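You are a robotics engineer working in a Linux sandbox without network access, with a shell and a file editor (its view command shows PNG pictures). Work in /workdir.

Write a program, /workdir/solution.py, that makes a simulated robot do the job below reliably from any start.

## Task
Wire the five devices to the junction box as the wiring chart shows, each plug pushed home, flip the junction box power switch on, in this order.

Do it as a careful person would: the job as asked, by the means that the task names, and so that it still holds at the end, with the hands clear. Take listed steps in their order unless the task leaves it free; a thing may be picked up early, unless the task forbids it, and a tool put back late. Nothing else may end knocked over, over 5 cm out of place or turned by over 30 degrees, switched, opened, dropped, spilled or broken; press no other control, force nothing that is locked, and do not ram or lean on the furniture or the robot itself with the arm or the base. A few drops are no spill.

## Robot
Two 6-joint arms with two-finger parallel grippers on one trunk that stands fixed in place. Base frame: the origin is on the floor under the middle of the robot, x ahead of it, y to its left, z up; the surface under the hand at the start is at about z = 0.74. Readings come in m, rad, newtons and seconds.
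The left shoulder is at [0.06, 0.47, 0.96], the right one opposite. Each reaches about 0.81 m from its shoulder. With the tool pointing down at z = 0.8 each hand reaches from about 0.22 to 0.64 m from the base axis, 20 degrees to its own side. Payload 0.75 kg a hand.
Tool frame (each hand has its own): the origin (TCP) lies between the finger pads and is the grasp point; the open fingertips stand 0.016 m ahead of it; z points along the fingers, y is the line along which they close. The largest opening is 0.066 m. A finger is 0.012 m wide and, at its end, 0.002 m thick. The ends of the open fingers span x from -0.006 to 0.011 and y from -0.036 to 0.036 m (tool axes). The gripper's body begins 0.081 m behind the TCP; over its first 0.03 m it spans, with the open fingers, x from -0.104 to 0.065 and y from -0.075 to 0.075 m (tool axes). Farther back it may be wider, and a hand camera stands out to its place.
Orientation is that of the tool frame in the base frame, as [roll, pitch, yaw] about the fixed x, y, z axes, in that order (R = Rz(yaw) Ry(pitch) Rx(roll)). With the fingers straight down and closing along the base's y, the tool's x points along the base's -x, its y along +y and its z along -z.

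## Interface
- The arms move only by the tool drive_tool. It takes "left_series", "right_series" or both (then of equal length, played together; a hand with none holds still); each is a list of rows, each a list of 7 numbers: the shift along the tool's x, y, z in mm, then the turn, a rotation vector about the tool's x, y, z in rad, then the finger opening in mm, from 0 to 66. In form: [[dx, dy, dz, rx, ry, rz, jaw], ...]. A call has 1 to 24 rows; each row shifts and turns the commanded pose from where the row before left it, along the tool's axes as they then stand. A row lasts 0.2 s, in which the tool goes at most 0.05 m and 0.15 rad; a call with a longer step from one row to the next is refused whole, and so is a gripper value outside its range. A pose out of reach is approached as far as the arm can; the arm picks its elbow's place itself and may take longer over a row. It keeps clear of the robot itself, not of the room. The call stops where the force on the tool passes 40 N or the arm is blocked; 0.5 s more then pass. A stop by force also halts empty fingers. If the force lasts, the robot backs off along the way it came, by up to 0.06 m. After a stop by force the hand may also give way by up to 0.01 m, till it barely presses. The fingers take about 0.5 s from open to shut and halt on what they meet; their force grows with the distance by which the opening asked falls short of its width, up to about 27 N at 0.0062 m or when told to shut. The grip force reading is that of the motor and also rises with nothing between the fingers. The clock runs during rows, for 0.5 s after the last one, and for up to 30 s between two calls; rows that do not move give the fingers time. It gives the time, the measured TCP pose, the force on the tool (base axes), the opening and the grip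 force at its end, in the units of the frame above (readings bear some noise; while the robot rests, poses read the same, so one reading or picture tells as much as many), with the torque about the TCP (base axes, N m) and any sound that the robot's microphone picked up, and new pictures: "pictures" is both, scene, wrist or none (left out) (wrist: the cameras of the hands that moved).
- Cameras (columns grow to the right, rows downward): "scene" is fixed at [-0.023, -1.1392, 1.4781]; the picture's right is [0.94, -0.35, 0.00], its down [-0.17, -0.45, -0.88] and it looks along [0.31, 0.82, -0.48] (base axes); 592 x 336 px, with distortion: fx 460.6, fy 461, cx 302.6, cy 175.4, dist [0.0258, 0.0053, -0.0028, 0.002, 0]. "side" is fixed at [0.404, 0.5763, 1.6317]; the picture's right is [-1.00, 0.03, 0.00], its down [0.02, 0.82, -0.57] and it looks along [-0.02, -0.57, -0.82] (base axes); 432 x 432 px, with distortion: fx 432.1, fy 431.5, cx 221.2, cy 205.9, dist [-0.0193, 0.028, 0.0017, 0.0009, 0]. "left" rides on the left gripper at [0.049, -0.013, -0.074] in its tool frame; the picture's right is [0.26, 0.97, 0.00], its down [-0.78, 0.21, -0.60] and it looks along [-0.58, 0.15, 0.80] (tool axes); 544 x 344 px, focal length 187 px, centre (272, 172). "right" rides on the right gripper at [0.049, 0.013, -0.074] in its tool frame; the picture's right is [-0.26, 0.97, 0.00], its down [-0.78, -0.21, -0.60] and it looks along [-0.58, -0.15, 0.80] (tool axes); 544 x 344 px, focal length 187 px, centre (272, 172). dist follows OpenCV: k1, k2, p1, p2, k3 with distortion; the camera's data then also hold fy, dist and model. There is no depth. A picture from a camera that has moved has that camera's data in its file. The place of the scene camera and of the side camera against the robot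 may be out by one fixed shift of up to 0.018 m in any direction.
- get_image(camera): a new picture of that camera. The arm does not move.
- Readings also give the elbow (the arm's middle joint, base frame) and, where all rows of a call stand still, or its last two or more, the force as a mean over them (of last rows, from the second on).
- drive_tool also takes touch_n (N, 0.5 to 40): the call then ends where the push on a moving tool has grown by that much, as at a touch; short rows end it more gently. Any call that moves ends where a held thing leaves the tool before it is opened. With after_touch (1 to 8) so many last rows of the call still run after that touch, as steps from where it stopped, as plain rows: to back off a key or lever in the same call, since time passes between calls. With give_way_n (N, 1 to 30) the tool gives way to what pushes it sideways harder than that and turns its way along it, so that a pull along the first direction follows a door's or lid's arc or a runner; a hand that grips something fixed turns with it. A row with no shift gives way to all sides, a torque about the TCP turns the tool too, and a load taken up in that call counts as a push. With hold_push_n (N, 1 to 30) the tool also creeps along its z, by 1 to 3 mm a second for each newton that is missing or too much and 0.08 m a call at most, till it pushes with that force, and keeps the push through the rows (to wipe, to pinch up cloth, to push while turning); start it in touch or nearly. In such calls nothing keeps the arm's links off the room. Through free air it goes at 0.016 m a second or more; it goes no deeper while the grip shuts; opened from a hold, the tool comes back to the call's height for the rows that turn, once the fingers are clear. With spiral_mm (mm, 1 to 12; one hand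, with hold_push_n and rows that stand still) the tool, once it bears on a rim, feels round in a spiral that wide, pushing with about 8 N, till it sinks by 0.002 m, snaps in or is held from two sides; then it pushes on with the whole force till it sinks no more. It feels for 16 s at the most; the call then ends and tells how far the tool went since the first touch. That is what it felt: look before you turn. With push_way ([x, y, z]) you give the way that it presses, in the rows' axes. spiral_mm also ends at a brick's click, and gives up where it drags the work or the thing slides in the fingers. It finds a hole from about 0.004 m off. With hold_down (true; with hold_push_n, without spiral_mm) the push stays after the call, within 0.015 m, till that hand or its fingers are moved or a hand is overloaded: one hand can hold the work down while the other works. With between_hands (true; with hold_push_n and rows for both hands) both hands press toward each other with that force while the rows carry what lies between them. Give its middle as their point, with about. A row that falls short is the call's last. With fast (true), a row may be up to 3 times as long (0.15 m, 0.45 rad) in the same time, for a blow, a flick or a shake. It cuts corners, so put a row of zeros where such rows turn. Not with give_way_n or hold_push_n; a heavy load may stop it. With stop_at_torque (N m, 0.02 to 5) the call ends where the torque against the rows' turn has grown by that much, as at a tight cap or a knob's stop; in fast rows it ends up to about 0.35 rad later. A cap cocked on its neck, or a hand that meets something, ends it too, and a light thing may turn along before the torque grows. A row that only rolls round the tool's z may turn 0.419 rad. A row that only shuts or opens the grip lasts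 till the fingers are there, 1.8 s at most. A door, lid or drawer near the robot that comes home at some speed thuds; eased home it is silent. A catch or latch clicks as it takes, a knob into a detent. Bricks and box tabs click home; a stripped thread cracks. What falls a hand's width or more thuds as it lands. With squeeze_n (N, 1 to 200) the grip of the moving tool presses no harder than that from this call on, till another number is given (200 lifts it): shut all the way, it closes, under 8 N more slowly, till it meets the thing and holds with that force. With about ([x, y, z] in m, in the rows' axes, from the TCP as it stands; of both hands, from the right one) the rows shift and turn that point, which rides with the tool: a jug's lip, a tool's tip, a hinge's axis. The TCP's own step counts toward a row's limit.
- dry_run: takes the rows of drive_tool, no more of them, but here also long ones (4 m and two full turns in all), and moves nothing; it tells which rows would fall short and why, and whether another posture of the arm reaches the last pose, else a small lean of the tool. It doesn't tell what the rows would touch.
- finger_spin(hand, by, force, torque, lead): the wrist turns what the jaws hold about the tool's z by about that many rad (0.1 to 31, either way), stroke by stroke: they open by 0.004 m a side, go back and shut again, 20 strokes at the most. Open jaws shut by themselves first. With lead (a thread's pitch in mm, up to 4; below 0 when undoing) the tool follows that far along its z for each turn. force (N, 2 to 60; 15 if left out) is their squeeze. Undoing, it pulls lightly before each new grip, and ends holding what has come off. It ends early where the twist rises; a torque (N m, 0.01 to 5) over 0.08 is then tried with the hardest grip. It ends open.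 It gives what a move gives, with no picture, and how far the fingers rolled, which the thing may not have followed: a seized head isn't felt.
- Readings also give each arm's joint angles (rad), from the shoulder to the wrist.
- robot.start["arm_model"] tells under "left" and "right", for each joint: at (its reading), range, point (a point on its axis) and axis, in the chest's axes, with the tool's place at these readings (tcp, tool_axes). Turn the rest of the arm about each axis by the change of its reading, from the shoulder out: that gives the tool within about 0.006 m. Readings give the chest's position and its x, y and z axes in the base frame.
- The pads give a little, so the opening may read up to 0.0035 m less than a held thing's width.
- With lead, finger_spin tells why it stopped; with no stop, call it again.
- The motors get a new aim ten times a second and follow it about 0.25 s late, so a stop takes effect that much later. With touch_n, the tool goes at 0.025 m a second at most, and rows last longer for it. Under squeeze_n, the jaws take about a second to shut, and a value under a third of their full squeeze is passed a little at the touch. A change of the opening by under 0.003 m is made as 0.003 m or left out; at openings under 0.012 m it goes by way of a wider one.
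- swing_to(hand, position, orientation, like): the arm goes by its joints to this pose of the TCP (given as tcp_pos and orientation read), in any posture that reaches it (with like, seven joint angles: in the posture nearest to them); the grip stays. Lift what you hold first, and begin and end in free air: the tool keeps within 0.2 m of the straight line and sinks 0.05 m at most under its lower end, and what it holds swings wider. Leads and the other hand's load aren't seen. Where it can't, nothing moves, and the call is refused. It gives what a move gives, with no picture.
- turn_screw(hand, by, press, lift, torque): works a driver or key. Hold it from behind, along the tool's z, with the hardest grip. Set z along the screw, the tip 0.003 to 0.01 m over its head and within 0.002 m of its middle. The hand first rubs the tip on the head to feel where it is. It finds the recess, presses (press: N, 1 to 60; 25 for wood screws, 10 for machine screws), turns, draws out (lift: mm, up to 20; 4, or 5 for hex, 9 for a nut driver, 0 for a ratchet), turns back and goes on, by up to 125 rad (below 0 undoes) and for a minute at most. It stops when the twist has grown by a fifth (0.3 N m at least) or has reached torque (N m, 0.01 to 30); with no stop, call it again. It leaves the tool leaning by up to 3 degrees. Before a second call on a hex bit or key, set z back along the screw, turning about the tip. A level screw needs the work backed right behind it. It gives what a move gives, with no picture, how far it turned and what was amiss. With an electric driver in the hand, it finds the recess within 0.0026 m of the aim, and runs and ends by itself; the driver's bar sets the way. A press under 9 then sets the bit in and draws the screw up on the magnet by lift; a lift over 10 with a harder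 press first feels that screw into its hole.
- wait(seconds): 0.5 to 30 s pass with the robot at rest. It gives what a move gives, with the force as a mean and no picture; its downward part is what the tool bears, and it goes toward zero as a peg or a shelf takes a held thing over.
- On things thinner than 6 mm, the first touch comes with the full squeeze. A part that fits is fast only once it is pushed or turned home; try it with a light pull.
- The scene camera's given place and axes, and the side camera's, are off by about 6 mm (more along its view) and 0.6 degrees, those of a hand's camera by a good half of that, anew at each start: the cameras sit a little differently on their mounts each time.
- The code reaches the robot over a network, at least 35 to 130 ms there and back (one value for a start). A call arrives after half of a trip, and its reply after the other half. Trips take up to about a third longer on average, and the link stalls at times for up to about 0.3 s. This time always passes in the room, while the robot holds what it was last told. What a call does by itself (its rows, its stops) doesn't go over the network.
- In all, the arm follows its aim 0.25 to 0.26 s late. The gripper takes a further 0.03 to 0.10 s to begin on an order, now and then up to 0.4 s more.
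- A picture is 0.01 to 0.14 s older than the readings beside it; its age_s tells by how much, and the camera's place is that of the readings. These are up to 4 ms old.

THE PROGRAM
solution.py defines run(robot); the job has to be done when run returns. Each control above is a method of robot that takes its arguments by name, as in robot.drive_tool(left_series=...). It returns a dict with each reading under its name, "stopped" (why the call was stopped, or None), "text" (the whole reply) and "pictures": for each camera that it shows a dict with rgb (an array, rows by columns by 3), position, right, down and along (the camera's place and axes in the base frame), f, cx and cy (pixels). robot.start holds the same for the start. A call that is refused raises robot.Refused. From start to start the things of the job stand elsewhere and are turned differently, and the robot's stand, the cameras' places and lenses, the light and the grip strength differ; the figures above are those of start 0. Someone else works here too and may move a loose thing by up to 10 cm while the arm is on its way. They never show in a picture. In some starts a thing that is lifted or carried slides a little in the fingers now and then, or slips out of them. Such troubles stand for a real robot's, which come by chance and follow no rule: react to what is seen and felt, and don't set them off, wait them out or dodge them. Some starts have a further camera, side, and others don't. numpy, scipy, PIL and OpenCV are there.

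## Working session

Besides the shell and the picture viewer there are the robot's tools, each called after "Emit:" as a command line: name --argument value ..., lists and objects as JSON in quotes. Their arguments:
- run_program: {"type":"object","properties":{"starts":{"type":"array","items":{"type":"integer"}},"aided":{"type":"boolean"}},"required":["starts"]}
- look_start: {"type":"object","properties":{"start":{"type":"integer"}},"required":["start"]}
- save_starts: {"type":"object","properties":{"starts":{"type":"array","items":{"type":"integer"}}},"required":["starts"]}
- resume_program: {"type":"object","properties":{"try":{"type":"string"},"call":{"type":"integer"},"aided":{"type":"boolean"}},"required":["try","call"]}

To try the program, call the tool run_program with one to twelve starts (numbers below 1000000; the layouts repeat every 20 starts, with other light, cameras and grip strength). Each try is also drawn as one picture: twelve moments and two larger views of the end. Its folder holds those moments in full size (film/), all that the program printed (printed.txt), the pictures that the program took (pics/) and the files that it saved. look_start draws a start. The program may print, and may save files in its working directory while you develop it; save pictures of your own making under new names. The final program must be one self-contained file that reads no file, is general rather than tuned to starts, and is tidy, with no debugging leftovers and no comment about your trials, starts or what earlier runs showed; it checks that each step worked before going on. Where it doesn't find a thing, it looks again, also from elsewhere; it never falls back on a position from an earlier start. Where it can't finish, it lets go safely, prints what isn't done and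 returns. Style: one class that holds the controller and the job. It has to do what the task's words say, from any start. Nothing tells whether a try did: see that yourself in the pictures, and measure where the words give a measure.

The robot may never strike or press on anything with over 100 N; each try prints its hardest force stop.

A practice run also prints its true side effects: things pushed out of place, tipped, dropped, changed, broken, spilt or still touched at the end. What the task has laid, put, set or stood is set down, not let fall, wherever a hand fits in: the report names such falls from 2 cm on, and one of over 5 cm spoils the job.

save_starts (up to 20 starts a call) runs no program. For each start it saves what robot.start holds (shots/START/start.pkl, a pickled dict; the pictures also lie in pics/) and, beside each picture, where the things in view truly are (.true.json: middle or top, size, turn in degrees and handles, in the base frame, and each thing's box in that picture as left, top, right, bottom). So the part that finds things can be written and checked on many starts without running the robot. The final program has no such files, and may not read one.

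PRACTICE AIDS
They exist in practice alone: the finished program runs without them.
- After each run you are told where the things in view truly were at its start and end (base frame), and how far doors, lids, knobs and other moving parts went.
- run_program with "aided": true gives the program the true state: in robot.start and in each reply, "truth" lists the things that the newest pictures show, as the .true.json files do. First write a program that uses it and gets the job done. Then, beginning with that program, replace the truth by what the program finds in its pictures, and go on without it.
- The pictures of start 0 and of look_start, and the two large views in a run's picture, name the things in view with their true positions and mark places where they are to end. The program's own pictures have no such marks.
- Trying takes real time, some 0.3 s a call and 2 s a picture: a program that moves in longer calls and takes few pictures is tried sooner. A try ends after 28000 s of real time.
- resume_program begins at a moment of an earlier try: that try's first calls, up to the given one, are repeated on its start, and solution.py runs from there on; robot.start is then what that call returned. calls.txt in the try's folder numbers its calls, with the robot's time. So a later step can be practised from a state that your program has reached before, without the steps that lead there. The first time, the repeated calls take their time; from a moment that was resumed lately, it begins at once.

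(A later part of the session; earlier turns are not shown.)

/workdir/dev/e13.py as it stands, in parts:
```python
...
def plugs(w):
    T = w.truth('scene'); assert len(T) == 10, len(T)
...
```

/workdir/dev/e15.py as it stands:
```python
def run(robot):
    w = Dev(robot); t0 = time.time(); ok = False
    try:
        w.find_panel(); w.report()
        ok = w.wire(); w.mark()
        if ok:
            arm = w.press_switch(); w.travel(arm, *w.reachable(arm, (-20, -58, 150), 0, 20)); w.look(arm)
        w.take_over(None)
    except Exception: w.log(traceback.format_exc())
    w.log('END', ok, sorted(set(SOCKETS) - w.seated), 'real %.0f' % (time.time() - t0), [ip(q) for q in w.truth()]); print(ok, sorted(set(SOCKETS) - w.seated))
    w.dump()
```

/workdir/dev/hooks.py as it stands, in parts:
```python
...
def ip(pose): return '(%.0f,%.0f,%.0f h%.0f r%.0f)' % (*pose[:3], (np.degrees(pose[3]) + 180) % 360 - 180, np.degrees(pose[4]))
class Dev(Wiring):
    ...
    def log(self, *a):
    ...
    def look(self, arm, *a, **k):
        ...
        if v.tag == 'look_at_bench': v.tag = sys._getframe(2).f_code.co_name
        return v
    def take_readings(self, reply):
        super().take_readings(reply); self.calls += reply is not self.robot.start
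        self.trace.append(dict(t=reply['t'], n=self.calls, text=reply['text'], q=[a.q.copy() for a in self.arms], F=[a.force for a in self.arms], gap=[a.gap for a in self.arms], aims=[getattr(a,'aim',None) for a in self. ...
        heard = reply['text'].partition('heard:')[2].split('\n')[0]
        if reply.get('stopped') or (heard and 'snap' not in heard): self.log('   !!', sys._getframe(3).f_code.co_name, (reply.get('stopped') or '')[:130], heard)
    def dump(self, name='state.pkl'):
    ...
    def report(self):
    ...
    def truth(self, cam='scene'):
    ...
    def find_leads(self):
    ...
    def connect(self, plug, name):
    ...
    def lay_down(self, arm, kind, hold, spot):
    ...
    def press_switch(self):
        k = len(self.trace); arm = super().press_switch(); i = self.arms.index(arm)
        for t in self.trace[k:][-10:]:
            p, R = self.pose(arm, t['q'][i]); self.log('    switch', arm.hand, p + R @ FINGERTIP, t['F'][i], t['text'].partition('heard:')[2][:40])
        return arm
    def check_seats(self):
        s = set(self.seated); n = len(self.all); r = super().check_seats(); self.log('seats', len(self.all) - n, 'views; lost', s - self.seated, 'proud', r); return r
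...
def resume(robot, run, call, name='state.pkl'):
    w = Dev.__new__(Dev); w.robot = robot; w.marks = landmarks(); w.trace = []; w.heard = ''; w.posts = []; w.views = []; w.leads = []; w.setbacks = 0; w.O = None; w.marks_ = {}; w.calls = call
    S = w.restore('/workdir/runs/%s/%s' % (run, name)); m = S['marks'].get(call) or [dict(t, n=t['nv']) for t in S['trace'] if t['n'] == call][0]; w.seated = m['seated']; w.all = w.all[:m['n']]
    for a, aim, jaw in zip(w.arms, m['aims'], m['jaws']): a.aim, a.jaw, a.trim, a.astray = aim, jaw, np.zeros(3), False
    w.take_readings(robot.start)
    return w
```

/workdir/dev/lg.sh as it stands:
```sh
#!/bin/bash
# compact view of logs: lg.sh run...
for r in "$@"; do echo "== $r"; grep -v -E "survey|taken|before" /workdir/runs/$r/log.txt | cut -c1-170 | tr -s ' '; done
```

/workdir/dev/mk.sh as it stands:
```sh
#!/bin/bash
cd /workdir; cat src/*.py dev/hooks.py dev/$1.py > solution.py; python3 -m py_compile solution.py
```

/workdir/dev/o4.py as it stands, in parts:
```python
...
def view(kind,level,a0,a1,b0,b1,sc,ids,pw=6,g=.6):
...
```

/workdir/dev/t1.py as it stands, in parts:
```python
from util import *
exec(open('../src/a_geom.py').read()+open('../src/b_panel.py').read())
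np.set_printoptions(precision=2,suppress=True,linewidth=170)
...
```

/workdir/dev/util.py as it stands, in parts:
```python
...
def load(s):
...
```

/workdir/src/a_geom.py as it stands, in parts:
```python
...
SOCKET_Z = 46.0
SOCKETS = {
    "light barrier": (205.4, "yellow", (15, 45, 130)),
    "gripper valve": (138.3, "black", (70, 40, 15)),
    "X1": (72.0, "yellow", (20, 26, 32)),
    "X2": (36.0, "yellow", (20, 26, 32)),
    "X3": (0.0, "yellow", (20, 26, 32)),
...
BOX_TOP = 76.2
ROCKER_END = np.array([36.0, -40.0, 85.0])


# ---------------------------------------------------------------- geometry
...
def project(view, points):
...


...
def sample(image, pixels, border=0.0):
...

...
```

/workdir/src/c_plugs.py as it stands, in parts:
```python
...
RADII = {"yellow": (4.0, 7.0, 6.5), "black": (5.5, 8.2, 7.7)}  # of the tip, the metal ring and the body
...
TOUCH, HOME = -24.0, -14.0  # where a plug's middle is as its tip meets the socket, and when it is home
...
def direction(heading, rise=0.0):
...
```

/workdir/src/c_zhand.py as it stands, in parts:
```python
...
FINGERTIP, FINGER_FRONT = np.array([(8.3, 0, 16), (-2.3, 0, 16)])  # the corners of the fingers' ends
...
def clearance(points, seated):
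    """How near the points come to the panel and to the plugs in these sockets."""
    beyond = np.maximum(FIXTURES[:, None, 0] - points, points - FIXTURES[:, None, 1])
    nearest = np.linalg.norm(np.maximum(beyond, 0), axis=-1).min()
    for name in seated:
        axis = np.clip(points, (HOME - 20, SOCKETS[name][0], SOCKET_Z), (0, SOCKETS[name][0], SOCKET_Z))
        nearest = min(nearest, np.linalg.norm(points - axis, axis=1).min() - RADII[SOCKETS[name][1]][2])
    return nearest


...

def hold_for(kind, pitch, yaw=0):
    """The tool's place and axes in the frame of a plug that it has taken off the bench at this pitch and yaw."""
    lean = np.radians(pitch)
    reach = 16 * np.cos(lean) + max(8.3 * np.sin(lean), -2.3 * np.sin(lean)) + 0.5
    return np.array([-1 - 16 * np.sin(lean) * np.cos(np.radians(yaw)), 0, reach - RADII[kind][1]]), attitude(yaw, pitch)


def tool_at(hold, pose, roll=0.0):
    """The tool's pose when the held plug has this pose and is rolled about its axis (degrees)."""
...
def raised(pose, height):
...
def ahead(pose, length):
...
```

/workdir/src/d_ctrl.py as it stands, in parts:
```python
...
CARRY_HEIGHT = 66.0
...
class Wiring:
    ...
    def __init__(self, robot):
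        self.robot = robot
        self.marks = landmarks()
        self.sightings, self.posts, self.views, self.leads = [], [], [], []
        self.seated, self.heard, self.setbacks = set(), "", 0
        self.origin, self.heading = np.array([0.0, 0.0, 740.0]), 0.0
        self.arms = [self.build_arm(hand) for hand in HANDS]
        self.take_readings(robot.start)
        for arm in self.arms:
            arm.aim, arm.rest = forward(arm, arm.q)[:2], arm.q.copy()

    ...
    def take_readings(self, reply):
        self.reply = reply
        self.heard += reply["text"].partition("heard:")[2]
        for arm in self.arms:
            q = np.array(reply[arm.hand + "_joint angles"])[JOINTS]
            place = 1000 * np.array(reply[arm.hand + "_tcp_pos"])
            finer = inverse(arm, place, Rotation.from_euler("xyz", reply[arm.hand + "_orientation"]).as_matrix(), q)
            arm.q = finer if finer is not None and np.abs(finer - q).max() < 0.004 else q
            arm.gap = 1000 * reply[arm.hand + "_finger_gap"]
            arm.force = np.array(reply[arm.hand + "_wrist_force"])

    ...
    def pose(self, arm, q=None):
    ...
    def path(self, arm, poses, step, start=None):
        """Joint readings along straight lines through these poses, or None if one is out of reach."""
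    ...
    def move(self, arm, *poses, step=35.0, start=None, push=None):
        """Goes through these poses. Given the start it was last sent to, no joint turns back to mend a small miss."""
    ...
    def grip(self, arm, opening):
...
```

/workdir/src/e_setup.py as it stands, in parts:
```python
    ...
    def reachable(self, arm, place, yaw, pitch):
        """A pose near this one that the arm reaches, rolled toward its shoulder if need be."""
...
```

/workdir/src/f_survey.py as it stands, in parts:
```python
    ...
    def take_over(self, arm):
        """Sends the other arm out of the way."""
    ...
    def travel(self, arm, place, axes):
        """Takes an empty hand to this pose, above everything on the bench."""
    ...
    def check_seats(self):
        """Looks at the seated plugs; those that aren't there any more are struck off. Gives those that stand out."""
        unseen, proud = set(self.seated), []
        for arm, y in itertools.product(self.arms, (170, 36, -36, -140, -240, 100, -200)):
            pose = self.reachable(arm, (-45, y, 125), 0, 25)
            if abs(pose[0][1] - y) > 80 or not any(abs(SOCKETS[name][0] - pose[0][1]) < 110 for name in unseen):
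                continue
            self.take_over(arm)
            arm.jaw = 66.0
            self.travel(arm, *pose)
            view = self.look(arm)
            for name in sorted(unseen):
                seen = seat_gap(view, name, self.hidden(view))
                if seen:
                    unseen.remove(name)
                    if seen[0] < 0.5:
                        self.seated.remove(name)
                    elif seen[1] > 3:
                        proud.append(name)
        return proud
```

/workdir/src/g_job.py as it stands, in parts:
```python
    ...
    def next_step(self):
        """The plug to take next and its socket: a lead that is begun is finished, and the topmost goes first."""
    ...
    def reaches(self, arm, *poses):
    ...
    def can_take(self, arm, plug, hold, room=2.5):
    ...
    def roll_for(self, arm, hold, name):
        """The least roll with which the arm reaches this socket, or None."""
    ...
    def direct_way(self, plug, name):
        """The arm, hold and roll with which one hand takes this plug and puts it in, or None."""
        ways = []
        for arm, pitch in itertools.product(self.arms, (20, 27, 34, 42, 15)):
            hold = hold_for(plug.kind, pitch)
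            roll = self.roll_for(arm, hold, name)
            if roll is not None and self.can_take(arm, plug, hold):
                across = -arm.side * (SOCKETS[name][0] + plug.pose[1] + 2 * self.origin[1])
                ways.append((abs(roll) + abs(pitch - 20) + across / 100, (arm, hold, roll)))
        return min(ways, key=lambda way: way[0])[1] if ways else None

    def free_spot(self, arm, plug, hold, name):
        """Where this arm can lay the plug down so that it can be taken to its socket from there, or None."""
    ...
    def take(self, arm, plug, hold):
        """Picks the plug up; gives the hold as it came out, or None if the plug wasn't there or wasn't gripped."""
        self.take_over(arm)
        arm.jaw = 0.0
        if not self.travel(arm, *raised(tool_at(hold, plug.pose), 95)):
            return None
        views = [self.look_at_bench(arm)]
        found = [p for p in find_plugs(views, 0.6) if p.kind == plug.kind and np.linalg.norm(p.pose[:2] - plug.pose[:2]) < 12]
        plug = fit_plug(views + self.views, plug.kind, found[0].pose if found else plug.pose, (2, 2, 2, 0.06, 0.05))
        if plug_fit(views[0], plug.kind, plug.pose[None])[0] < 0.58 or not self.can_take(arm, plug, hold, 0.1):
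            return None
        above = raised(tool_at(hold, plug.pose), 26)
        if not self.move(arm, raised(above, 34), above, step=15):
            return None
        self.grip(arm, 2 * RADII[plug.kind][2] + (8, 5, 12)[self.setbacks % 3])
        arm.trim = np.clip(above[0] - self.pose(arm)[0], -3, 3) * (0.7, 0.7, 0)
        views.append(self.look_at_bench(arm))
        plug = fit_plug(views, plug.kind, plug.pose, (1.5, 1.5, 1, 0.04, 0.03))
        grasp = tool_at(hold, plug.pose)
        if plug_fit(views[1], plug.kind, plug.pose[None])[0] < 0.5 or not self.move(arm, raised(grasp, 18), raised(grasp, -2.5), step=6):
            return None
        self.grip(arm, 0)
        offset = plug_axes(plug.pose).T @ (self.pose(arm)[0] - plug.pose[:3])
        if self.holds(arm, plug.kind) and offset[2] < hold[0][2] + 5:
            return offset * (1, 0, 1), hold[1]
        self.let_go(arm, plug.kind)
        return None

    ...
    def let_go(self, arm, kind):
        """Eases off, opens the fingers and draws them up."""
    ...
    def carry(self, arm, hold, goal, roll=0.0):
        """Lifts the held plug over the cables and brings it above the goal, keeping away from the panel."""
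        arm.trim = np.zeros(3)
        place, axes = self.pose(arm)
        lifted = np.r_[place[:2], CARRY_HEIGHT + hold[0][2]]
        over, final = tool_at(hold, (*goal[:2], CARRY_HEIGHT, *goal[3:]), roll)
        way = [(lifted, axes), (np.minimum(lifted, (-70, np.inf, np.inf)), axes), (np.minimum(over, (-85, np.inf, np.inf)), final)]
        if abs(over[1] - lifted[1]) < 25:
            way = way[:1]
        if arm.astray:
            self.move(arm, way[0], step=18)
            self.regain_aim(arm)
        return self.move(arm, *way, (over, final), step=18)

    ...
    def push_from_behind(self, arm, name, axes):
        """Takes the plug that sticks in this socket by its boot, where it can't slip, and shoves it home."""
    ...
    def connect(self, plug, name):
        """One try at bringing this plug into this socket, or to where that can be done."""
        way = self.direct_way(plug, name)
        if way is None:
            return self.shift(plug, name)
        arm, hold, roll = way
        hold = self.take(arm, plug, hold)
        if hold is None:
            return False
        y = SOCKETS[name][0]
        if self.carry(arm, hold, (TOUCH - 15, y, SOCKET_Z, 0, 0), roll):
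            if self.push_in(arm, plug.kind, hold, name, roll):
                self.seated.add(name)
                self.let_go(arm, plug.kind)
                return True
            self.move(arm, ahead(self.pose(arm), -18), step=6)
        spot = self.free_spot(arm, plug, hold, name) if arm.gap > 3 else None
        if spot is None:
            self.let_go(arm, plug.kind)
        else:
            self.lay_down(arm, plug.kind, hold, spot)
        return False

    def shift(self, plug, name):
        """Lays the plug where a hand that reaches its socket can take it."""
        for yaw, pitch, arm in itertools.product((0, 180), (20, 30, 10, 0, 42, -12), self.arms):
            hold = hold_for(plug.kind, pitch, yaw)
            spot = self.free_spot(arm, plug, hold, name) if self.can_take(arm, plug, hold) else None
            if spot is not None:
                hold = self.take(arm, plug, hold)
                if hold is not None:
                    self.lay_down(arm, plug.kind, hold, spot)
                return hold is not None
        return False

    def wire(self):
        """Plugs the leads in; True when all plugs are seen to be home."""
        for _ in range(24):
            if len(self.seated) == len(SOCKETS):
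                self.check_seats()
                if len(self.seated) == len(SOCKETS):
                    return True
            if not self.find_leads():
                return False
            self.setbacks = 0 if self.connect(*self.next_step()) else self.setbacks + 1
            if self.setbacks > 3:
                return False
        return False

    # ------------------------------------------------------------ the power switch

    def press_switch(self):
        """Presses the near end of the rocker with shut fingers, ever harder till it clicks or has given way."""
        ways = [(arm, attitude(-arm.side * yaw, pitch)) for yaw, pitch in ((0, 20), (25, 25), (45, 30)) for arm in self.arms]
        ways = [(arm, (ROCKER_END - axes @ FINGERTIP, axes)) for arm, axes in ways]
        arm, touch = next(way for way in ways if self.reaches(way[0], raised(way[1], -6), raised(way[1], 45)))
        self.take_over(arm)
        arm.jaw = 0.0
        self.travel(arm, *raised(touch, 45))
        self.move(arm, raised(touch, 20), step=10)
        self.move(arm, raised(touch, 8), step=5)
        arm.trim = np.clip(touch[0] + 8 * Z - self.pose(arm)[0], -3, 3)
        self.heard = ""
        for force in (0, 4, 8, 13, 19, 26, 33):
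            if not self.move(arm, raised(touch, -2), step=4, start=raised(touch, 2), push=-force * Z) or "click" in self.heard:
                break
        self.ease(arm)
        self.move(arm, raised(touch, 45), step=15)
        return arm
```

View /workdir/v/q.png

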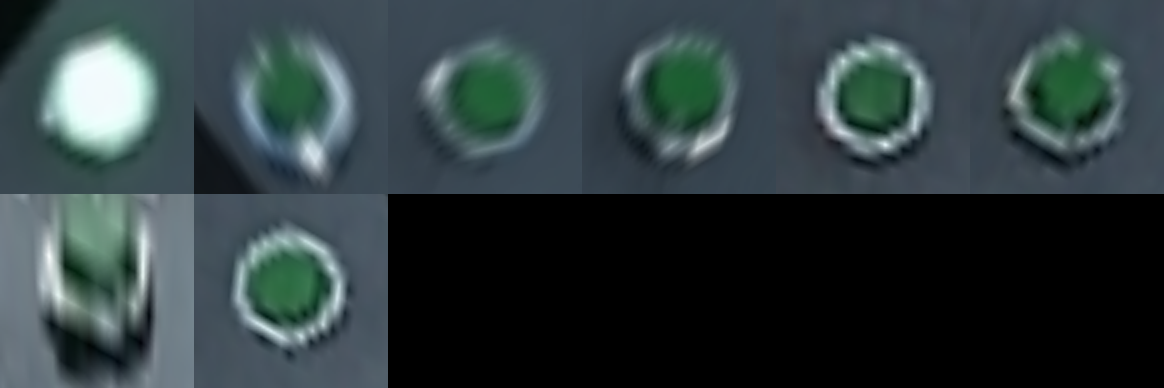

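```bash
cd /workdir; python3 - <<'E'
import re
def sub(f,a,b,n=1):
    s=open(f).read(); assert s.count(a)>=1,(f,a); s=s.replace(a,b) if n==0 else s.replace(a,b,n); open(f,'w').write(s)
sub('src/a_geom.py','ROCKER_END = np.array([36.0, -40.0, 85.0])\n','ROCKER_END = np.array([36.0, -40.0, 85.0])\nPOWER_LAMP = np.array([47.0, -76.5, 78.5])\n')
sub('src/c_zhand.py','''    for name in seated:
        axis = np.clip(points, (HOME - 20, SOCKETS[name][0], SOCKET_Z), (0, SOCKETS[name][0], SOCKET_Z))
        nearest = min(nearest, np.linalg.norm(points - axis, axis=1).min() - RADII[SOCKETS[name][1]][2])
''','''    for y, kind, _ in map(SOCKETS.get, seated):
        for length, radius in ((20, RADII[kind][2]), (40, 3.0)):
            axis = np.clip(points, (HOME - length, y, SOCKET_Z), (0, y, SOCKET_Z))
            nearest = min(nearest, np.linalg.norm(points - axis, axis=1).min() - radius)
''')
sub('src/c_zhand.py','def hold_for(kind, pitch, yaw=0):','def hold_for(kind, pitch, yaw=0, back=0):')
sub('src/c_zhand.py','np.array([-1 - 16 * np.sin(lean)','np.array([-1 - back - 16 * np.sin(lean)')
open('src/b_panel.py','a').write('''

def lamp_is_lit(view):
    circle = np.array([(np.cos(a), np.sin(a), 0) for a in np.linspace(0, 2 * np.pi, 16, False)])
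    lamp, top = (np.median(sample(view.rgb, project(view, POWER_LAMP + radius * circle)).mean(-1)) for radius in (1.5, 10))
    return lamp > min(1.6 * top, 200)
''')
sub('src/d_ctrl.py','self.seated, self.heard, self.setbacks = set(), "", 0','self.seated, self.heard, self.popped, self.setbacks = set(), "", False, 0')
sub('src/d_ctrl.py','''        self.heard += reply["text"].partition("heard:")[2]
''','''        sounds = reply["text"].partition("heard:")[2]
        self.heard += sounds
        self.popped |= "pop" in sounds
''')
sub('src/f_survey.py','unseen, proud = set(self.seated), []','unseen, proud, self.popped = set(self.seated), [], False')
g='src/g_job.py'
sub(g,'''        for arm, pitch in itertools.product(self.arms, (20, 27, 34, 42, 15)):
            hold = hold_for(plug.kind, pitch)
''','''        for arm, pitch, back in itertools.product(self.arms, (20, 27, 34, 42, 15), (0, 5)):
            hold = hold_for(plug.kind, pitch, back=back)
''')
sub(g,'abs(roll) + abs(pitch - 20) + across / 100','abs(roll) + abs(pitch - 20) + 2 * back + across / 100')
sub(g,'offset[2] < hold[0][2] + 5:','offset[2] < hold[0][2] + 7:')
sub(g,'''        lifted = np.r_[place[:2], CARRY_HEIGHT + hold[0][2]]
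''','''        if place[2] < SOCKET_Z and place[0] > -78 and any(abs(SOCKETS[name][0] - place[1]) < 45 for name in self.seated):
            self.move(arm, (place + 5 * Z, axes), (np.array([-78, place[1], place[2] + 8]), axes), step=10)
            place = self.pose(arm)[0]
        lifted = np.r_[place[:2], CARRY_HEIGHT + hold[0][2]]
''')
sub(g,'''        spot = self.free_spot(arm, plug, hold, name) if arm.gap > 3 else None
        if spot is None:
            self.let_go(arm, plug.kind)
        else:
            self.lay_down(arm, plug.kind, hold, spot)
        return False
''','''        if arm.gap > 3:
            spot = self.free_spot(arm, plug, hold, name)
            self.lay_down(arm, plug.kind, hold, plug.pose if spot is None else spot)
        else:
            self.let_go(arm, plug.kind)
        return False
''')
s=open(g).read()
i=s.index('                return hold is not None\n        return False\n')
j=s.index('    # ------------------------------------------------------------ the power switch')
s=s[:i]+'''                return hold is not None
        self.drag(plug)
        return False

    def drag(self, plug):
        """Pulls a plug that no hand can take out into the open by its cable."""
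        lead = next(lead for lead in self.leads if any(p is plug for p in lead.plugs))
        if lead.path is None:
            cable = plug.pose[:3] - np.outer(range(24, 60, 6), direction(plug.pose[3]))
        else:
            cable = lead.path if lead.plugs[0] is plug else lead.path[::-1]
        for k, yaw, pitch, arm in itertools.product(range(1, len(cable[:20]) - 1), (0, 180), (20, 35, 5), self.arms):
            x, y, _ = cable[k - 1] - cable[k + 1]
            piece = Thing(kind=plug.kind, pose=np.array([*cable[k, :2], RADII[plug.kind][1], np.arctan2(y, x), 0]))
            hold = hold_for(plug.kind, pitch, yaw)
            grasp = tool_at(hold, piece.pose)
            if self.can_take(arm, piece, hold) and self.reaches(arm, ahead(grasp, -45)):
                self.take_over(arm)
                arm.jaw = 0.0
                self.travel(arm, *raised(grasp, 95))
                self.move(arm, raised(grasp, 26), step=15)
                self.grip(arm, 16)
                self.move(arm, raised(grasp, 18), raised(grasp, -2.5), step=6)
                self.grip(arm, 0)
                self.move(arm, raised(grasp, 5), ahead(raised(grasp, 5), -45), step=8)
                self.let_go(arm, plug.kind)
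                return

    def reseat(self, name):
        """Pushes home a plug that stands out of its socket."""
        y, kind, _ = SOCKETS[name]
        hold = hold_for(kind, 20)
        ways = [(self.roll_for(arm, hold, name), arm) for arm in self.arms]
        ways = sorted((way for way in ways if way[0] is not None), key=lambda way: abs(way[0]))
        for roll, arm in ways[:1]:
            behind = tool_at(hold, (TOUCH - 16, y, SOCKET_Z, 0, 0), roll)
            self.take_over(arm)
            arm.jaw, self.heard = 2 * RADII[kind][2] + 4, ""
            self.travel(arm, *raised(behind, 40))
            self.move(arm, behind, step=8)
            self.push_from_behind(arm, name, behind[1])
            self.let_go(arm, kind)

    def wire(self):
        """Plugs the leads in; True when all plugs are seen to be home."""
        for _ in range(30):
            if self.popped or len(self.seated) == len(SOCKETS):
                proud = self.check_seats()
                for name in proud:
                    self.reseat(name)
                if proud:
                    self.seated -= set(self.check_seats())
                if len(self.seated) == len(SOCKETS):
                    return True
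            self.setbacks = 0 if self.find_leads() and self.connect(*self.next_step()) else self.setbacks + 1
            if self.setbacks > 5:
                break
        return False

'''+s[j:]
s=s.replace('''        self.move(arm, raised(touch, 45), step=15)
        return arm
''','''        self.move(arm, raised(touch, 45), step=15)
        self.travel(arm, *self.reachable(arm, POWER_LAMP + (-67, 18, 72), 0, 20))
        return lamp_is_lit(self.look(arm))

    # ------------------------------------------------------------ the job

    def work(self):
        """Does the job; gives what is left undone, or None."""
        if not self.find_panel():
            return "the junction box was not found, so nothing is wired and the power is off"
        if not self.wire():
            return f"no plug is home in {', '.join(sorted(set(SOCKETS) - self.seated))}, so the power is left off"
        if not any(self.press_switch() for _ in range(3)):
            return "all is wired, but the power lamp did not come on"
        return None

    def run(self):
        try:
            undone = self.work()
        except self.robot.Refused as refusal:
            undone = f"the robot refused a move ({refusal}); plugs are home in: {', '.join(sorted(self.seated))}"
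            for arm in self.arms:
                if arm.jaw == 0 and arm.gap > 3:
                    self.let_go(arm, "black")
        self.take_over(None)
        print(f"Not done: {undone}." if undone else "All five devices are wired and the power is on.")
''').replace('ever harder till it clicks or has given way."""','ever harder till it clicks; True if the lamp is lit."""')
open(g,'w').write(s)
h='dev/hooks.py'
sub(h,'''        k = len(self.trace); arm = super().press_switch(); i = self.arms.index(arm)
        for t in self.trace[k:][-10:]:
            p, R = self.pose(arm, t['q'][i]); self.log('    switch', arm.hand, p + R @ FINGERTIP, t['F'][i], t['text'].partition('heard:')[2][:40])
        return arm
''','''        k = self.calls; ok = super().press_switch(); self.log('switch', self.calls - k, ok); return ok
    def drag(self, plug):
        n = self.calls; super().drag(plug); self.log('    DRAG', self.calls - n)
    def reseat(self, name):
        self.shoves = []; self.mouth = np.array([TOUCH, SOCKETS[name][0], SOCKET_Z]); self.log('RESEAT', name); super().reseat(name)
    def find_panel(self):
        ok = super().find_panel()
        if ok: self.report()
        return ok
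''')
sub(h,"w.heard = '';","w.heard = ''; w.popped = False;")
sub(h,"(heard and 'snap' not in heard)","(heard and heard.strip() not in ('snap', 'click'))")
open('dev/e15.py','w').write('''def run(robot):
    w = Dev(robot); t0 = time.time()
    try: w.run()
    except Exception: w.log(traceback.format_exc()); print('EXCEPTION')
    w.log('END', sorted(set(SOCKETS) - w.seated), 'real %.0f' % (time.time() - t0), [ip(q) for q in w.truth() if abs(q[0] + 14) > 1.5 or q[2] < 40])
    w.dump()
''')
open('dev/lg.sh','w').write('''#!/bin/bash
# compact view of logs: lg.sh run...
for r in "$@"; do echo "== $r"; grep -v -E "survey|taken|before" /workdir/runs/$r/log.txt | cut -c1-170 | tr -s ' '; done
''')
open('dev/bad.sh','w').write('''#!/bin/bash
# only the notable lines: bad.sh run...
for r in "$@"; do echo "== $r"; grep -E "!!|FAILED|MISS|STUCK|LAY|DRAG|RESEAT|END|views None|lost \\{|proud \\['|r[+-][0-9]|switch [0-9]+ False|Error" /workdir/runs/$r/log.txt | cut -c1-150 | tr -s ' '; done
''')
E
chmod +x dev/*.sh; dev/mk.sh e15; grep -h -o "heard:.*" -r runs/020_start21/calls.txt | sort | uniq -c | head; python3 - <<'E'
import pickle,sys
sys.path.insert(0,'/workdir/dev')
S=pickle.load(open('/workdir/runs/020_start21/state.pkl','rb'))
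print(set(t['text'].partition('heard:')[2][:80] for t in S['trace']))
E
```

```text
{'', ' snap\nstops so far: 2', ' click\nstops so far: 2', ' snap', ' snap\nstops so far: 1'}
```

```bash
cd /workdir; sed -i 's|sounds = reply\["text"\].partition("heard:")\[2\]$|sounds = reply["text"].partition("heard:")[2].split("\\n")[0]|' src/d_ctrl.py; grep -n "sounds =" src/d_ctrl.py; dev/mk.sh e15
```

```text
51:        sounds = reply["text"].partition("heard:")[2].split("\n")[0]
```

Emit:
run_program --starts '[20,22,23,24,25,26,27,28,29,30]' --aided true

```text
start 20: the program ran to its end; ended at 912 s after 560 calls; force stops 0; side effects: none; picture: runs/028_start20/film.png
truly, at the start (base frame, m): yellow lead middle [0.315, 0.275, 0.743]; yellow plug middle [0.381, 0.366, 0.747], turned -67.0 degrees; yellow plug middle [0.426, 0.26, 0.747], turned -67.0 degrees; black lead middle [0.304, -0.065, 0.745]; black plug middle [0.415, -0.05, 0.748], turned -113.0 degrees; black plug middle [0.375, -0.151, 0.748], turned -110.0 degrees; yellow lead middle [0.304, -0.424, 0.743]; yellow plug middle [0.399, -0.363, 0.747], turned -88.0 degrees; yellow plug middle [0.402, -0.479, 0.747], turned -88.0 degrees; black lead middle [0.239, 0.057, 0.744]; black plug middle [0.348, 0.089, 0.748], turned -106.0 degrees; black plug middle [0.317, -0.026, 0.749], turned -105.0 degrees; yellow lead middle [0.297, -0.05, 0.743]; yellow plug middle [0.382, 0.02, 0.747], turned -83.0 degrees; yellow plug middle [0.404, -0.095, 0.747], turned -84.0 degrees; junction box power switch middle [0.516, -0.09, 0.819], turned to -7.0 degrees (shut -7.0, open 7.0)
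truly, at the end (base frame, m): yellow lead middle [0.364, 0.07, 0.773]; yellow plug middle [0.456, 0.155, 0.786], turned -90.0 degrees; yellow plug middle [0.456, -0.014, 0.786], turned -90.0 degrees; black lead middle [0.402, -0.201, 0.775]; black plug middle [0.454, -0.086, 0.786], turned -90.0 degrees; black plug middle [0.456, -0.319, 0.786], turned -93.0 degrees; yellow lead middle [0.37, -0.152, 0.772]; yellow plug middle [0.456, -0.05, 0.787], turned -90.0 degrees; yellow plug middle [0.455, -0.255, 0.785], turned -90.0 degrees; black lead middle [0.397, -0.055, 0.777]; black plug middle [0.455, 0.087, 0.785], turned -87.0 degrees; black plug middle [0.455, -0.123, 0.785], turned -88.0 degrees; yellow lead middle [0.397, -0.084, 0.782]; yellow plug middle [0.456, 0.022, 0.786], turned -89.0 degrees; yellow plug middle [0.456, -0.188, 0.785], turned -93.0 degrees; junction box power switch middle [0.516, -0.09, 0.819], turned to 7.0 degrees (shut -7.0, open 7.0)
truly, parts that move: junction box power switch turns from -7 (shut) to 7 (open) degrees: -7 at the start, -7 to 7 on the way, 7 at the end
Not done: all is wired, but the power lamp did not come on.

start 22: the program ran to its end; ended at 976 s after 525 calls; force stops 1, the hardest at 50 N; side effects: none; picture: runs/028_start22/film.png
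truly, at the start (base frame, m): yellow lead middle [0.323, 0.299, 0.743]; yellow plug middle [0.423, 0.351, 0.747], turned -93.0 degrees; yellow plug middle [0.416, 0.235, 0.747], turned -93.0 degrees; black lead middle [0.265, -0.144, 0.743]; black plug middle [0.343, -0.062, 0.748], turned -75.0 degrees; black plug middle [0.374, -0.174, 0.748], turned -74.0 degrees; yellow lead middle [0.288, -0.277, 0.743]; yellow plug middle [0.381, -0.214, 0.747], turned -87.0 degrees; yellow plug middle [0.387, -0.33, 0.747], turned -87.0 degrees; black lead middle [0.291, 0.169, 0.744]; black plug middle [0.351, 0.265, 0.748], turned -62.0 degrees; black plug middle [0.404, 0.162, 0.748], turned -63.0 degrees; yellow lead middle [0.301, 0.007, 0.743]; yellow plug middle [0.359, 0.104, 0.747], turned -62.0 degrees; yellow plug middle [0.413, 0.002, 0.747], turned -62.0 degrees; junction box power switch middle [0.516, 0.01, 0.819], turned to -7.0 degrees (shut -7.0, open 7.0)
truly, at the end (base frame, m): yellow lead middle [0.364, 0.169, 0.774]; yellow plug middle [0.455, 0.255, 0.786], turned -90.0 degrees; yellow plug middle [0.456, 0.086, 0.786], turned -90.0 degrees; black lead middle [0.375, -0.1, 0.778]; black plug middle [0.456, 0.013, 0.786], turned -89.0 degrees; black plug middle [0.456, -0.22, 0.786], turned -90.0 degrees; yellow lead middle [0.37, -0.046, 0.781]; yellow plug middle [0.456, 0.05, 0.786], turned -90.0 degrees; yellow plug middle [0.456, -0.155, 0.786], turned -90.0 degrees; black lead middle [0.373, 0.086, 0.771]; black plug middle [0.455, 0.188, 0.786], turned -90.0 degrees; black plug middle [0.456, -0.022, 0.786], turned -90.0 degrees; yellow lead middle [0.386, 0.035, 0.782]; yellow plug middle [0.456, 0.122, 0.786], turned -90.0 degrees;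 yellow plug middle [0.455, -0.088, 0.786], turned -91.0 degrees; junction box power switch middle [0.516, 0.01, 0.819], turned to 7.0 degrees (shut -7.0, open 7.0)
truly, parts that move: junction box power switch turns from -7 (shut) to 7 (open) degrees: -7 at the start, -7 to 7 on the way, 7 at the end
All five devices are wired and the power is on.

start 23: the program ran to its end; ended at 1160 s after 648 calls; force stops 0; side effects: none; picture: runs/028_start23/film.png
truly, at the start (base frame, m): yellow lead middle [0.25, 0.336, 0.743]; yellow plug middle [0.329, 0.417, 0.747], turned -75.0 degrees; yellow plug middle [0.358, 0.304, 0.747], turned -75.0 degrees; black lead middle [0.305, -0.106, 0.743]; black plug middle [0.41, -0.065, 0.748], turned -100.0 degrees; black plug middle [0.39, -0.18, 0.748], turned -100.0 degrees; yellow lead middle [0.298, -0.251, 0.743]; yellow plug middle [0.411, -0.245, 0.747], turned -118.0 degrees; yellow plug middle [0.356, -0.347, 0.747], turned -118.0 degrees; black lead middle [0.254, 0.134, 0.745]; black plug middle [0.362, 0.177, 0.748], turned -97.0 degrees; black plug middle [0.339, 0.067, 0.749], turned -95.0 degrees; yellow lead middle [0.306, 0.106, 0.743]; yellow plug middle [0.418, 0.121, 0.747], turned -113.0 degrees; yellow plug middle [0.373, 0.014, 0.747], turned -113.0 degrees; junction box power switch middle [0.516, 0.01, 0.819], turned to -7.0 degrees (shut -7.0, open 7.0)
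truly, at the end (base frame, m): yellow lead middle [0.364, 0.169, 0.769]; yellow plug middle [0.455, 0.255, 0.785], turned -90.0 degrees; yellow plug middle [0.456, 0.086, 0.785], turned -90.0 degrees; black lead middle [0.377, -0.095, 0.769]; black plug middle [0.456, 0.014, 0.785], turned -89.0 degrees; black plug middle [0.455, -0.219, 0.786], turned -94.0 degrees; yellow lead middle [0.37, -0.052, 0.774]; yellow plug middle [0.456, 0.05, 0.787], turned -91.0 degrees; yellow plug middle [0.456, -0.155, 0.786], turned -90.0 degrees; black lead middle [0.384, 0.057, 0.767]; black plug middle [0.455, 0.187, 0.786], turned -88.0 degrees; black plug middle [0.455, -0.022, 0.785], turned -91.0 degrees; yellow lead middle [0.377, 0.03, 0.762]; yellow plug middle [0.456, 0.122, 0.786], turned -90.0 degrees; yellow plug middle [0.456, -0.088, 0.785], turned -90.0 degrees; junction box power switch middle [0.516, 0.01, 0.819], turned to 7.0 degrees (shut -7.0, open 7.0)
truly, parts that move: junction box power switch turns from -7 (shut) to 7 (open) degrees: -7 at the start, -7 to 7 on the way, 7 at the end
All five devices are wired and the power is on.

start 24: the program ran to its end; ended at 724 s after 399 calls; force stops 2, the hardest at 44 N; side effects: none; picture: runs/028_start24/film.png
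truly, at the start (base frame, m): yellow lead middle [0.398, 0.369, 0.743]; yellow plug middle [0.462, 0.461, 0.747], turned -66.0 degrees; yellow plug middle [0.51, 0.356, 0.747], turned -66.0 degrees; black lead middle [0.269, -0.047, 0.744]; black plug middle [0.348, 0.034, 0.749], turned -75.0 degrees; black plug middle [0.378, -0.08, 0.748], turned -76.0 degrees; yellow lead middle [0.258, -0.191, 0.743]; yellow plug middle [0.349, -0.124, 0.747], turned -85.0 degrees; yellow plug middle [0.36, -0.239, 0.747], turned -84.0 degrees; black lead middle [0.27, 0.163, 0.744]; black plug middle [0.381, 0.188, 0.748], turned -108.0 degrees; black plug middle [0.344, 0.078, 0.749], turned -109.0 degrees; yellow lead middle [0.324, 0.055, 0.743]; yellow plug middle [0.422, 0.112, 0.747], turned -91.0 degrees; yellow plug middle [0.42, -0.004, 0.747], turned -91.0 degrees; junction box power switch middle [0.516, 0.01, 0.819], turned to -7.0 degrees (shut -7.0, open 7.0)
truly, at the end (base frame, m): yellow lead middle [0.398, 0.369, 0.743]; yellow plug middle [0.462, 0.461, 0.747], turned -66.0 degrees; yellow plug middle [0.51, 0.356, 0.747], turned -66.0 degrees; black lead middle [0.409, -0.102, 0.785]; black plug middle [0.398, -0.061, 0.757], turned -23.0 degrees; black plug middle [0.455, -0.219, 0.785], turned -93.0 degrees; yellow lead middle [0.252, -0.192, 0.743]; yellow plug middle [0.337, -0.13, 0.747], turned -91.0 degrees; yellow plug middle [0.36, -0.239, 0.747], turned -84.0 degrees; black lead middle [0.401, 0.044, 0.786]; black plug middle [0.455, 0.187, 0.786], turned -87.0 degrees; black plug middle [0.455, -0.023, 0.787], turned -86.0 degrees; yellow lead middle [0.35, 0.008, 0.761]; yellow plug middle [0.421, 0.108, 0.747], turned -66.0 degrees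; yellow plug middle [0.463, -0.055, 0.775], turned -89.0 degrees; junction box power switch middle [0.516, 0.01, 0.819], turned to -7.0 degrees (shut -7.0, open 7.0)
truly, parts that move: junction box power switch turns from -7 (shut) to 7 (open) degrees: -7 at the start, -7 to -7 on the way, -7 at the end
Not done: no plug is home in X1, X2, X3, cylinder switch, light barrier, pressure switch, so the power is left off.

start 25: the simulator could not run this start; take another

start 26: the program did not end by itself; ended at 216 s after 162 calls; force stops 0; side effects: none; picture: runs/028_start26/film.png
truly, at the start (base frame, m): yellow lead middle [0.334, 0.517, 0.743]; yellow plug middle [0.447, 0.512, 0.747], turned -124.0 degrees; yellow plug middle [0.382, 0.415, 0.747], turned -124.0 degrees; black lead middle [0.287, 0.04, 0.745]; black plug middle [0.381, 0.103, 0.748], turned -86.0 degrees; black plug middle [0.386, -0.012, 0.748], turned -87.0 degrees; yellow lead middle [0.269, -0.154, 0.743]; yellow plug middle [0.368, -0.098, 0.747], turned -92.0 degrees; yellow plug middle [0.364, -0.214, 0.747], turned -92.0 degrees; black lead middle [0.283, 0.284, 0.743]; black plug middle [0.384, 0.335, 0.748], turned -94.0 degrees; black plug middle [0.376, 0.219, 0.748], turned -94.0 degrees; yellow lead middle [0.286, 0.118, 0.743]; yellow plug middle [0.38, 0.181, 0.747], turned -87.0 degrees; yellow plug middle [0.385, 0.065, 0.747], turned -87.0 degrees; junction box power switch middle [0.516, 0.06, 0.819], turned to -7.0 degrees (shut -7.0, open 7.0)
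truly, at the end (base frame, m): yellow lead middle [0.334, 0.517, 0.743]; yellow plug middle [0.447, 0.512, 0.747], turned -124.0 degrees; yellow plug middle [0.382, 0.415, 0.747], turned -124.0 degrees; black lead middle [0.384, -0.068, 0.787]; black plug middle [0.456, 0.063, 0.786], turned -88.0 degrees; black plug middle [0.455, -0.17, 0.785], turned -91.0 degrees; yellow lead middle [0.269, -0.154, 0.743]; yellow plug middle [0.368, -0.098, 0.747], turned -92.0 degrees; yellow plug middle [0.364, -0.214, 0.747], turned -92.0 degrees; black lead middle [0.283, 0.284, 0.743]; black plug middle [0.384, 0.335, 0.748], turned -94.0 degrees; black plug middle [0.376, 0.219, 0.748], turned -94.0 degrees; yellow lead middle [0.338, 0.031, 0.755]; yellow plug middle [0.379, 0.168, 0.747], turned -42.0 degrees; yellow plug middle [0.456, -0.038, 0.785], turned -91.0 degrees; junction box power switch middle [0.516, 0.06, 0.819], turned to -7.0 degrees (shut -7.0, open 7.0)
truly, parts that move: junction box power switch turns from -7 (shut) to 7 (open) degrees: -7 at the start, -7 to -7 on the way, -7 at the end

start 27: the simulator could not run this start; take another

start 28: the program did not end by itself; ended at 213 s after 159 calls; force stops 0; side effects: none; picture: runs/028_start28/film.png
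truly, at the start (base frame, m): yellow lead middle [0.364, 0.491, 0.743]; yellow plug middle [0.476, 0.503, 0.747], turned -115.0 degrees; yellow plug middle [0.427, 0.397, 0.747], turned -115.0 degrees; black lead middle [0.334, 0.009, 0.743]; black plug middle [0.422, 0.079, 0.748], turned -82.0 degrees; black plug middle [0.438, -0.036, 0.748], turned -82.0 degrees; yellow lead middle [0.254, -0.121, 0.74]; yellow plug middle [0.349, -0.061, 0.747], turned -89.0 degrees; yellow plug middle [0.352, -0.177, 0.747], turned -89.0 degrees; black lead middle [0.339, 0.222, 0.743]; black plug middle [0.409, 0.31, 0.748], turned -69.0 degrees; black plug middle [0.45, 0.202, 0.748], turned -69.0 degrees; yellow lead middle [0.363, 0.079, 0.744]; yellow plug middle [0.463, 0.132, 0.747], turned -93.0 degrees; yellow plug middle [0.457, 0.016, 0.747], turned -93.0 degrees; junction box power switch middle [0.566, 0.06, 0.819], turned to -7.0 degrees (shut -7.0, open 7.0)
truly, at the end (base frame, m): yellow lead middle [0.364, 0.491, 0.743]; yellow plug middle [0.476, 0.503, 0.747], turned -115.0 degrees; yellow plug middle [0.427, 0.397, 0.747], turned -115.0 degrees; black lead middle [0.334, 0.009, 0.743]; black plug middle [0.422, 0.079, 0.748], turned -82.0 degrees; black plug middle [0.438, -0.036, 0.748], turned -82.0 degrees; yellow lead middle [0.254, -0.121, 0.74]; yellow plug middle [0.349, -0.061, 0.747], turned -89.0 degrees; yellow plug middle [0.352, -0.177, 0.747], turned -89.0 degrees; black lead middle [0.339, 0.222, 0.743]; black plug middle [0.409, 0.31, 0.748], turned -69.0 degrees; black plug middle [0.45, 0.202, 0.748], turned -69.0 degrees; yellow lead middle [0.422, 0.067, 0.769]; yellow plug middle [0.506, 0.172, 0.785], turned -90.0 degrees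; yellow plug middle [0.506, -0.038, 0.786], turned -90.0 degrees; junction box power switch middle [0.566, 0.06, 0.819], turned to -7.0 degrees (shut -7.0, open 7.0)
truly, parts that move: junction box power switch turns from -7 (shut) to 7 (open) degrees: -7 at the start, -7 to -7 on the way, -7 at the end

start 29: the simulator could not run this start; take another

start 30: the simulator could not run this start; take another
```

```bash
cd /workdir; free -m; df -h /workdir | tail -1; cat /sys/fs/cgroup/memory.max /sys/fs/cgroup/memory.peak 2>/dev/null; cat /sys/fs/cgroup/memory.events 2>/dev/null | tr '\n' ' '; ls runs | grep 028; for s in 26 28; do tail -2 runs/028_start$s/log.txt | cut -c1-150; tail -3 runs/028_start$s/printed.txt; tail -2 runs/028_start$s/calls.txt | cut -c1-200; done
```

```text
               total        used        free      shared  buff/cache   available
Mem:            3984         348        3531          13         329        3635
Swap:              0           0           0
/dev/vda        252G  3.6G   78G   5% /
028_start20
028_start22
028_start23
028_start24
028_start25
028_start26
028_start27
028_start28
028_start29
028_start30
  191 #141     before (-29,-138,45 h0 r0) in hand [-0.   0.7 11.8] gap 11.9
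  200 #148     push n4 t0.8 4:3.3 8:6.7 13:7.2 18:11.2 SNAP
161 216.1 s drive_tool
162 216.3 s get_image
  146 #111     before (-27,71,45 h0 r0) in hand [-3.8 -0.8 12.8] gap 12.0
  154 #119     push n2 t-0.6 4:0.0 8:3.6 13:5.9 18:7.0 22:9.0 SNAP
158 212.7 s drive_tool
159 212.8 s get_image
```

```bash
cd /workdir; dev/bad.sh 028_start20 028_start22 028_start23 028_start24
```

```text
== 028_start20
 163 #133 before (-28,137,46 h0 r-1) in hand [-2.8 -1.3 11.7] gap 14.9
 173 #144 STUCK (-17,138,45 h0 r4) in hand [ 1. -0.8 8.8] gap 14.9
 210 #172 taken (-80,-96,10 h-57 r-9) in hand [-2.8 -0.7 10.9] gap 14.9
 217 #176 before (-32,-72,48 h-1 r-9) in hand [-3.3 0.3 10.7] gap 14.9
 243 #192 push n2 t2.2 4:2.9 8:5.5 13:6.4/-1 18:6.9/-2 22:7.2/-1 26:8.8/-1 r+4 26:10.6/-2 r+4 26:13.0/-3 SNAP
 279 #216 DRAG 10
 279 #216 FAILED cylinder switch
 366 #255 STUCK (-25,-99,36 h1 r19) in hand [-1.7 -0.3 12.3] gap 12.1
 379 #260 LAY (-80,-130,7 h0 r0)
 389 #266 FAILED cylinder switch
 428 #287 LAY (-125,-160,7 h-30 r0)
 553 #305 survey 5 views ['y (-72,-313,7 h0 r0) (-70,-428,7 h1 r0) 0.75', 'y (-101,37,7 h53 r0) (-128,-143,10 h-50 r-1) 0.49', 'y (-46,309,7 h24 r0) 
 789 #466 before (-26,0,44 h0 r-1) in hand [-0.7 0.4 14. ] gap 12.1
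 795 #471 MISS 4 [-3.5 -0.4 -0.8] 4:-0.6/-1 8:-0.7/-1 13:-0.6/-1 [-0.6 0.9 -1.4]
 798 #474 before (-26,1,47 h0 r-1) in hand [-0.9 0.3 13.9] gap 12.1
 876 #530 switch 9 False
 892 #544 switch 14 False
 908 #558 switch 14 False
 912 #560 END [] real 2986 ['(-16,-36,46 h0 r1)']
== 028_start22
 180 #147 push n4 t0.4 4:2.8 8:4.6 13:5.0/-1 18:5.2/-1 22:5.6/-2 26:5.8/-2 r+4 26:5.2/-4 r+4 26:4.4/-4 r-12 26:4.4/-4 r-4 26:4.4/-4 r+8 
 180 #148 STUCK (-18,-72,43 h0 r7) in hand [-2.3 -0.2 12. ] gap 15.0
 190 #156 FAILED X5
 202 #167 DRAG 0
 202 #167 FAILED X5
 236 #184 !! take stopped in row 1 (right hand): the force on the tool passed its limit at 50 N (the readings are from after the stop); the comman
 240 #187 FAILED X5
 421 #262 survey 16 views None min 1.00
 469 #280 taken (-124,192,8 h52 r-1) in hand [-1. -0.4 12. ] gap 15.0
 480 #286 before (-29,139,46 h0 r-1) in hand [-1. -0.1 11.6] gap 15.0
 976 #525 END [] real 2715 []
== 028_start23
 71 #55 taken (-131,20,9 h-5 r-1) in hand [-2.2 -0.4 10.1] gap 14.9
 79 #61 before (-28,-72,47 h0 r-1) in hand [-2.7 -0.3 10.5] gap 14.9
 178 #143 STUCK (-14,-115,38 h0 r12) in hand [-2.6 0. 11.4] gap 12.0
 189 #151 FAILED cylinder switch
 236 #188 survey 17 views None min 1.00
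 268 #201 FAILED cylinder switch
 362 #240 before (-26,-37,45 h0 r-1) in hand [ 0.6 -0.1 15.8] gap 14.9
 492 #302 DRAG 9
 492 #302 FAILED cylinder switch
 527 #321 DRAG 10
 527 #321 FAILED cylinder switch
 561 #340 DRAG 10
 561 #340 FAILED cylinder switch
 595 #359 DRAG 10
 595 #359 FAILED cylinder switch
 678 #380 DRAG 10
 678 #380 FAILED cylinder switch
 820 #404 before (-27,-138,38 h-2 r-4) in hand [-5.3 0.4 21.9] gap 11.9
 828 #410 MISS 2 [-4. -0.2 -0.8] 4:-0.9/-4 8:-0.9/-5 13:-0.8/-6 [-0.8 2.5 -6. ]
 837 #418 MISS 2 [-3.4 0. -0.2] 4:-0.8/-1 8:-0.8/-3 13:-0.6/-4 [-0.6 2.4 -3.6]
 847 #427 MISS 2 [-4.1 -0. -0.9] 4:-0.7/-4 8:-0.8/-6 13:-0.5/-7 [-0.5 1.7 -6.9]
 860 #438 MISS 4 [-4.4 -0.2 0.5] 4:-0.7/-1 8:-0.8/-2 13:-0.6/-3 [-0.6 1.9 -2.9]
 870 #447 MISS 2 [-3.5 0.3 -0.4] 4:-0.6/-2 8:-0.6/-3 13:-0.4/-4 [-0.4 3. -3.8]
 964 #515 before (-27,35,45 h0 r-1) in hand [-0.6 -1.3 13.8] gap 12.0
 1064 #582 before (-26,-1,45 h0 r-1) in hand [-5. -0.5 19. ] gap 12.0
 1075 #590 !! shove stopped in row 3 (right hand): the arm was blocked; the commanded pose is now the measured one 
 1078 #592 push n4 t-1.3 4:0.0/-1 8:1.2 13:2.0/-1 18:3.4/-2 22:3.6/-2 26:3.9/-2 r+4 26:8.4/2 SNAP
 1159 #648 END [] real 2997 []
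== 028_start24
 205 #145 push n6 t1.8 4:3.5/-1 8:4.9/-1 13:5.7/-2 18:6.6/-2 22:7.1/-3 26:7.3/-4 r+4 26:6.1/-4 r+4 26:5.8/-5 r-12 26:12.9 SNAP
 240 #168 taken (-125,27,9 h-19 r-2) in hand [-1.9 -1.3 11.1] gap 14.8
 250 #174 before (-28,-72,46 h0 r-3) in hand [-1. 0.3 11.4] gap 14.8
 298 #188 push n4 t1.4 4:1.4 8:3.9 13:5.9 18:6.5/-2 22:6.7/-3 26:6.8/-3 r+4 26:7.6/-3 r+4 26:9.4/-3 r-12 26:9.4/-3 r-4 26:9.4/-3 r+8 
 298 #189 STUCK (-17,-73,45 h1 r3) in hand [2.2 0.3 8.7] gap 14.8
 343 #217 taken (-89,123,8 h40 r-1) in hand [-1.9 -0.1 12. ] gap 14.8
 386 #225 before (-27,138,46 h0 r-1) in hand [-3.2 -0.3 12.2] gap 14.8
 415 #247 FAILED cylinder switch
 445 #265 DRAG 9
 445 #265 FAILED cylinder switch
 493 #292 FAILED cylinder switch
 524 #312 FAILED cylinder switch
 555 #332 !! carry stopped in row 11 (right hand): the force on the tool passed its limit at 44 N (the readings are from after the stop); the comm
 555 #332 LAY (-80,5,7 h0 r0)
 569 #340 FAILED cylinder switch
 580 #349 survey 4 views ['y (-51,62,7 h-14 r0) (-73,-21,27 h-40 r-19) 0.54', 'y (-9,410,7 h25 r0) (38,304,7 h24 r0) 0.76', 'y (-121,-174,7 h5 r0) (-
 580 #349 CONNECT cylinder switch (-73,-21,27 h-40 r-19)
 672 #361 !! line_up stopped in row 3 (left hand): the force on the tool passed its limit at 44 N (the readings are from after the stop); the comm
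 672 #363 MISS 2 [ -0.2 28.6 -12.8] [ -0.2 28.6 -12.8]
 691 #377 !! shove pop
 707 #388 push n9 t7.4 4:9.2/-10 8:9.3/-10 13:9.2/-10 18:9.3/-10 22:9.4/-10 26:9.1/-10 r+4 26:9.9/-6 r+4 26:15.3 r-12 26:20.1/14 r+4 
 707 #389 STUCK (-2,-113,64 h-2 r4) in hand [-2.1 0.5 13.6] gap 12.0
 719 #397 FAILED cylinder switch
 724 #399 END ['X1', 'X2', 'X3', 'cylinder switch', 'light barrier', 'pressure switch'] real 2689 ['(-8,411,7 h24 r0)', '(40,306,7 h24 r0)', '(-72,-1
```

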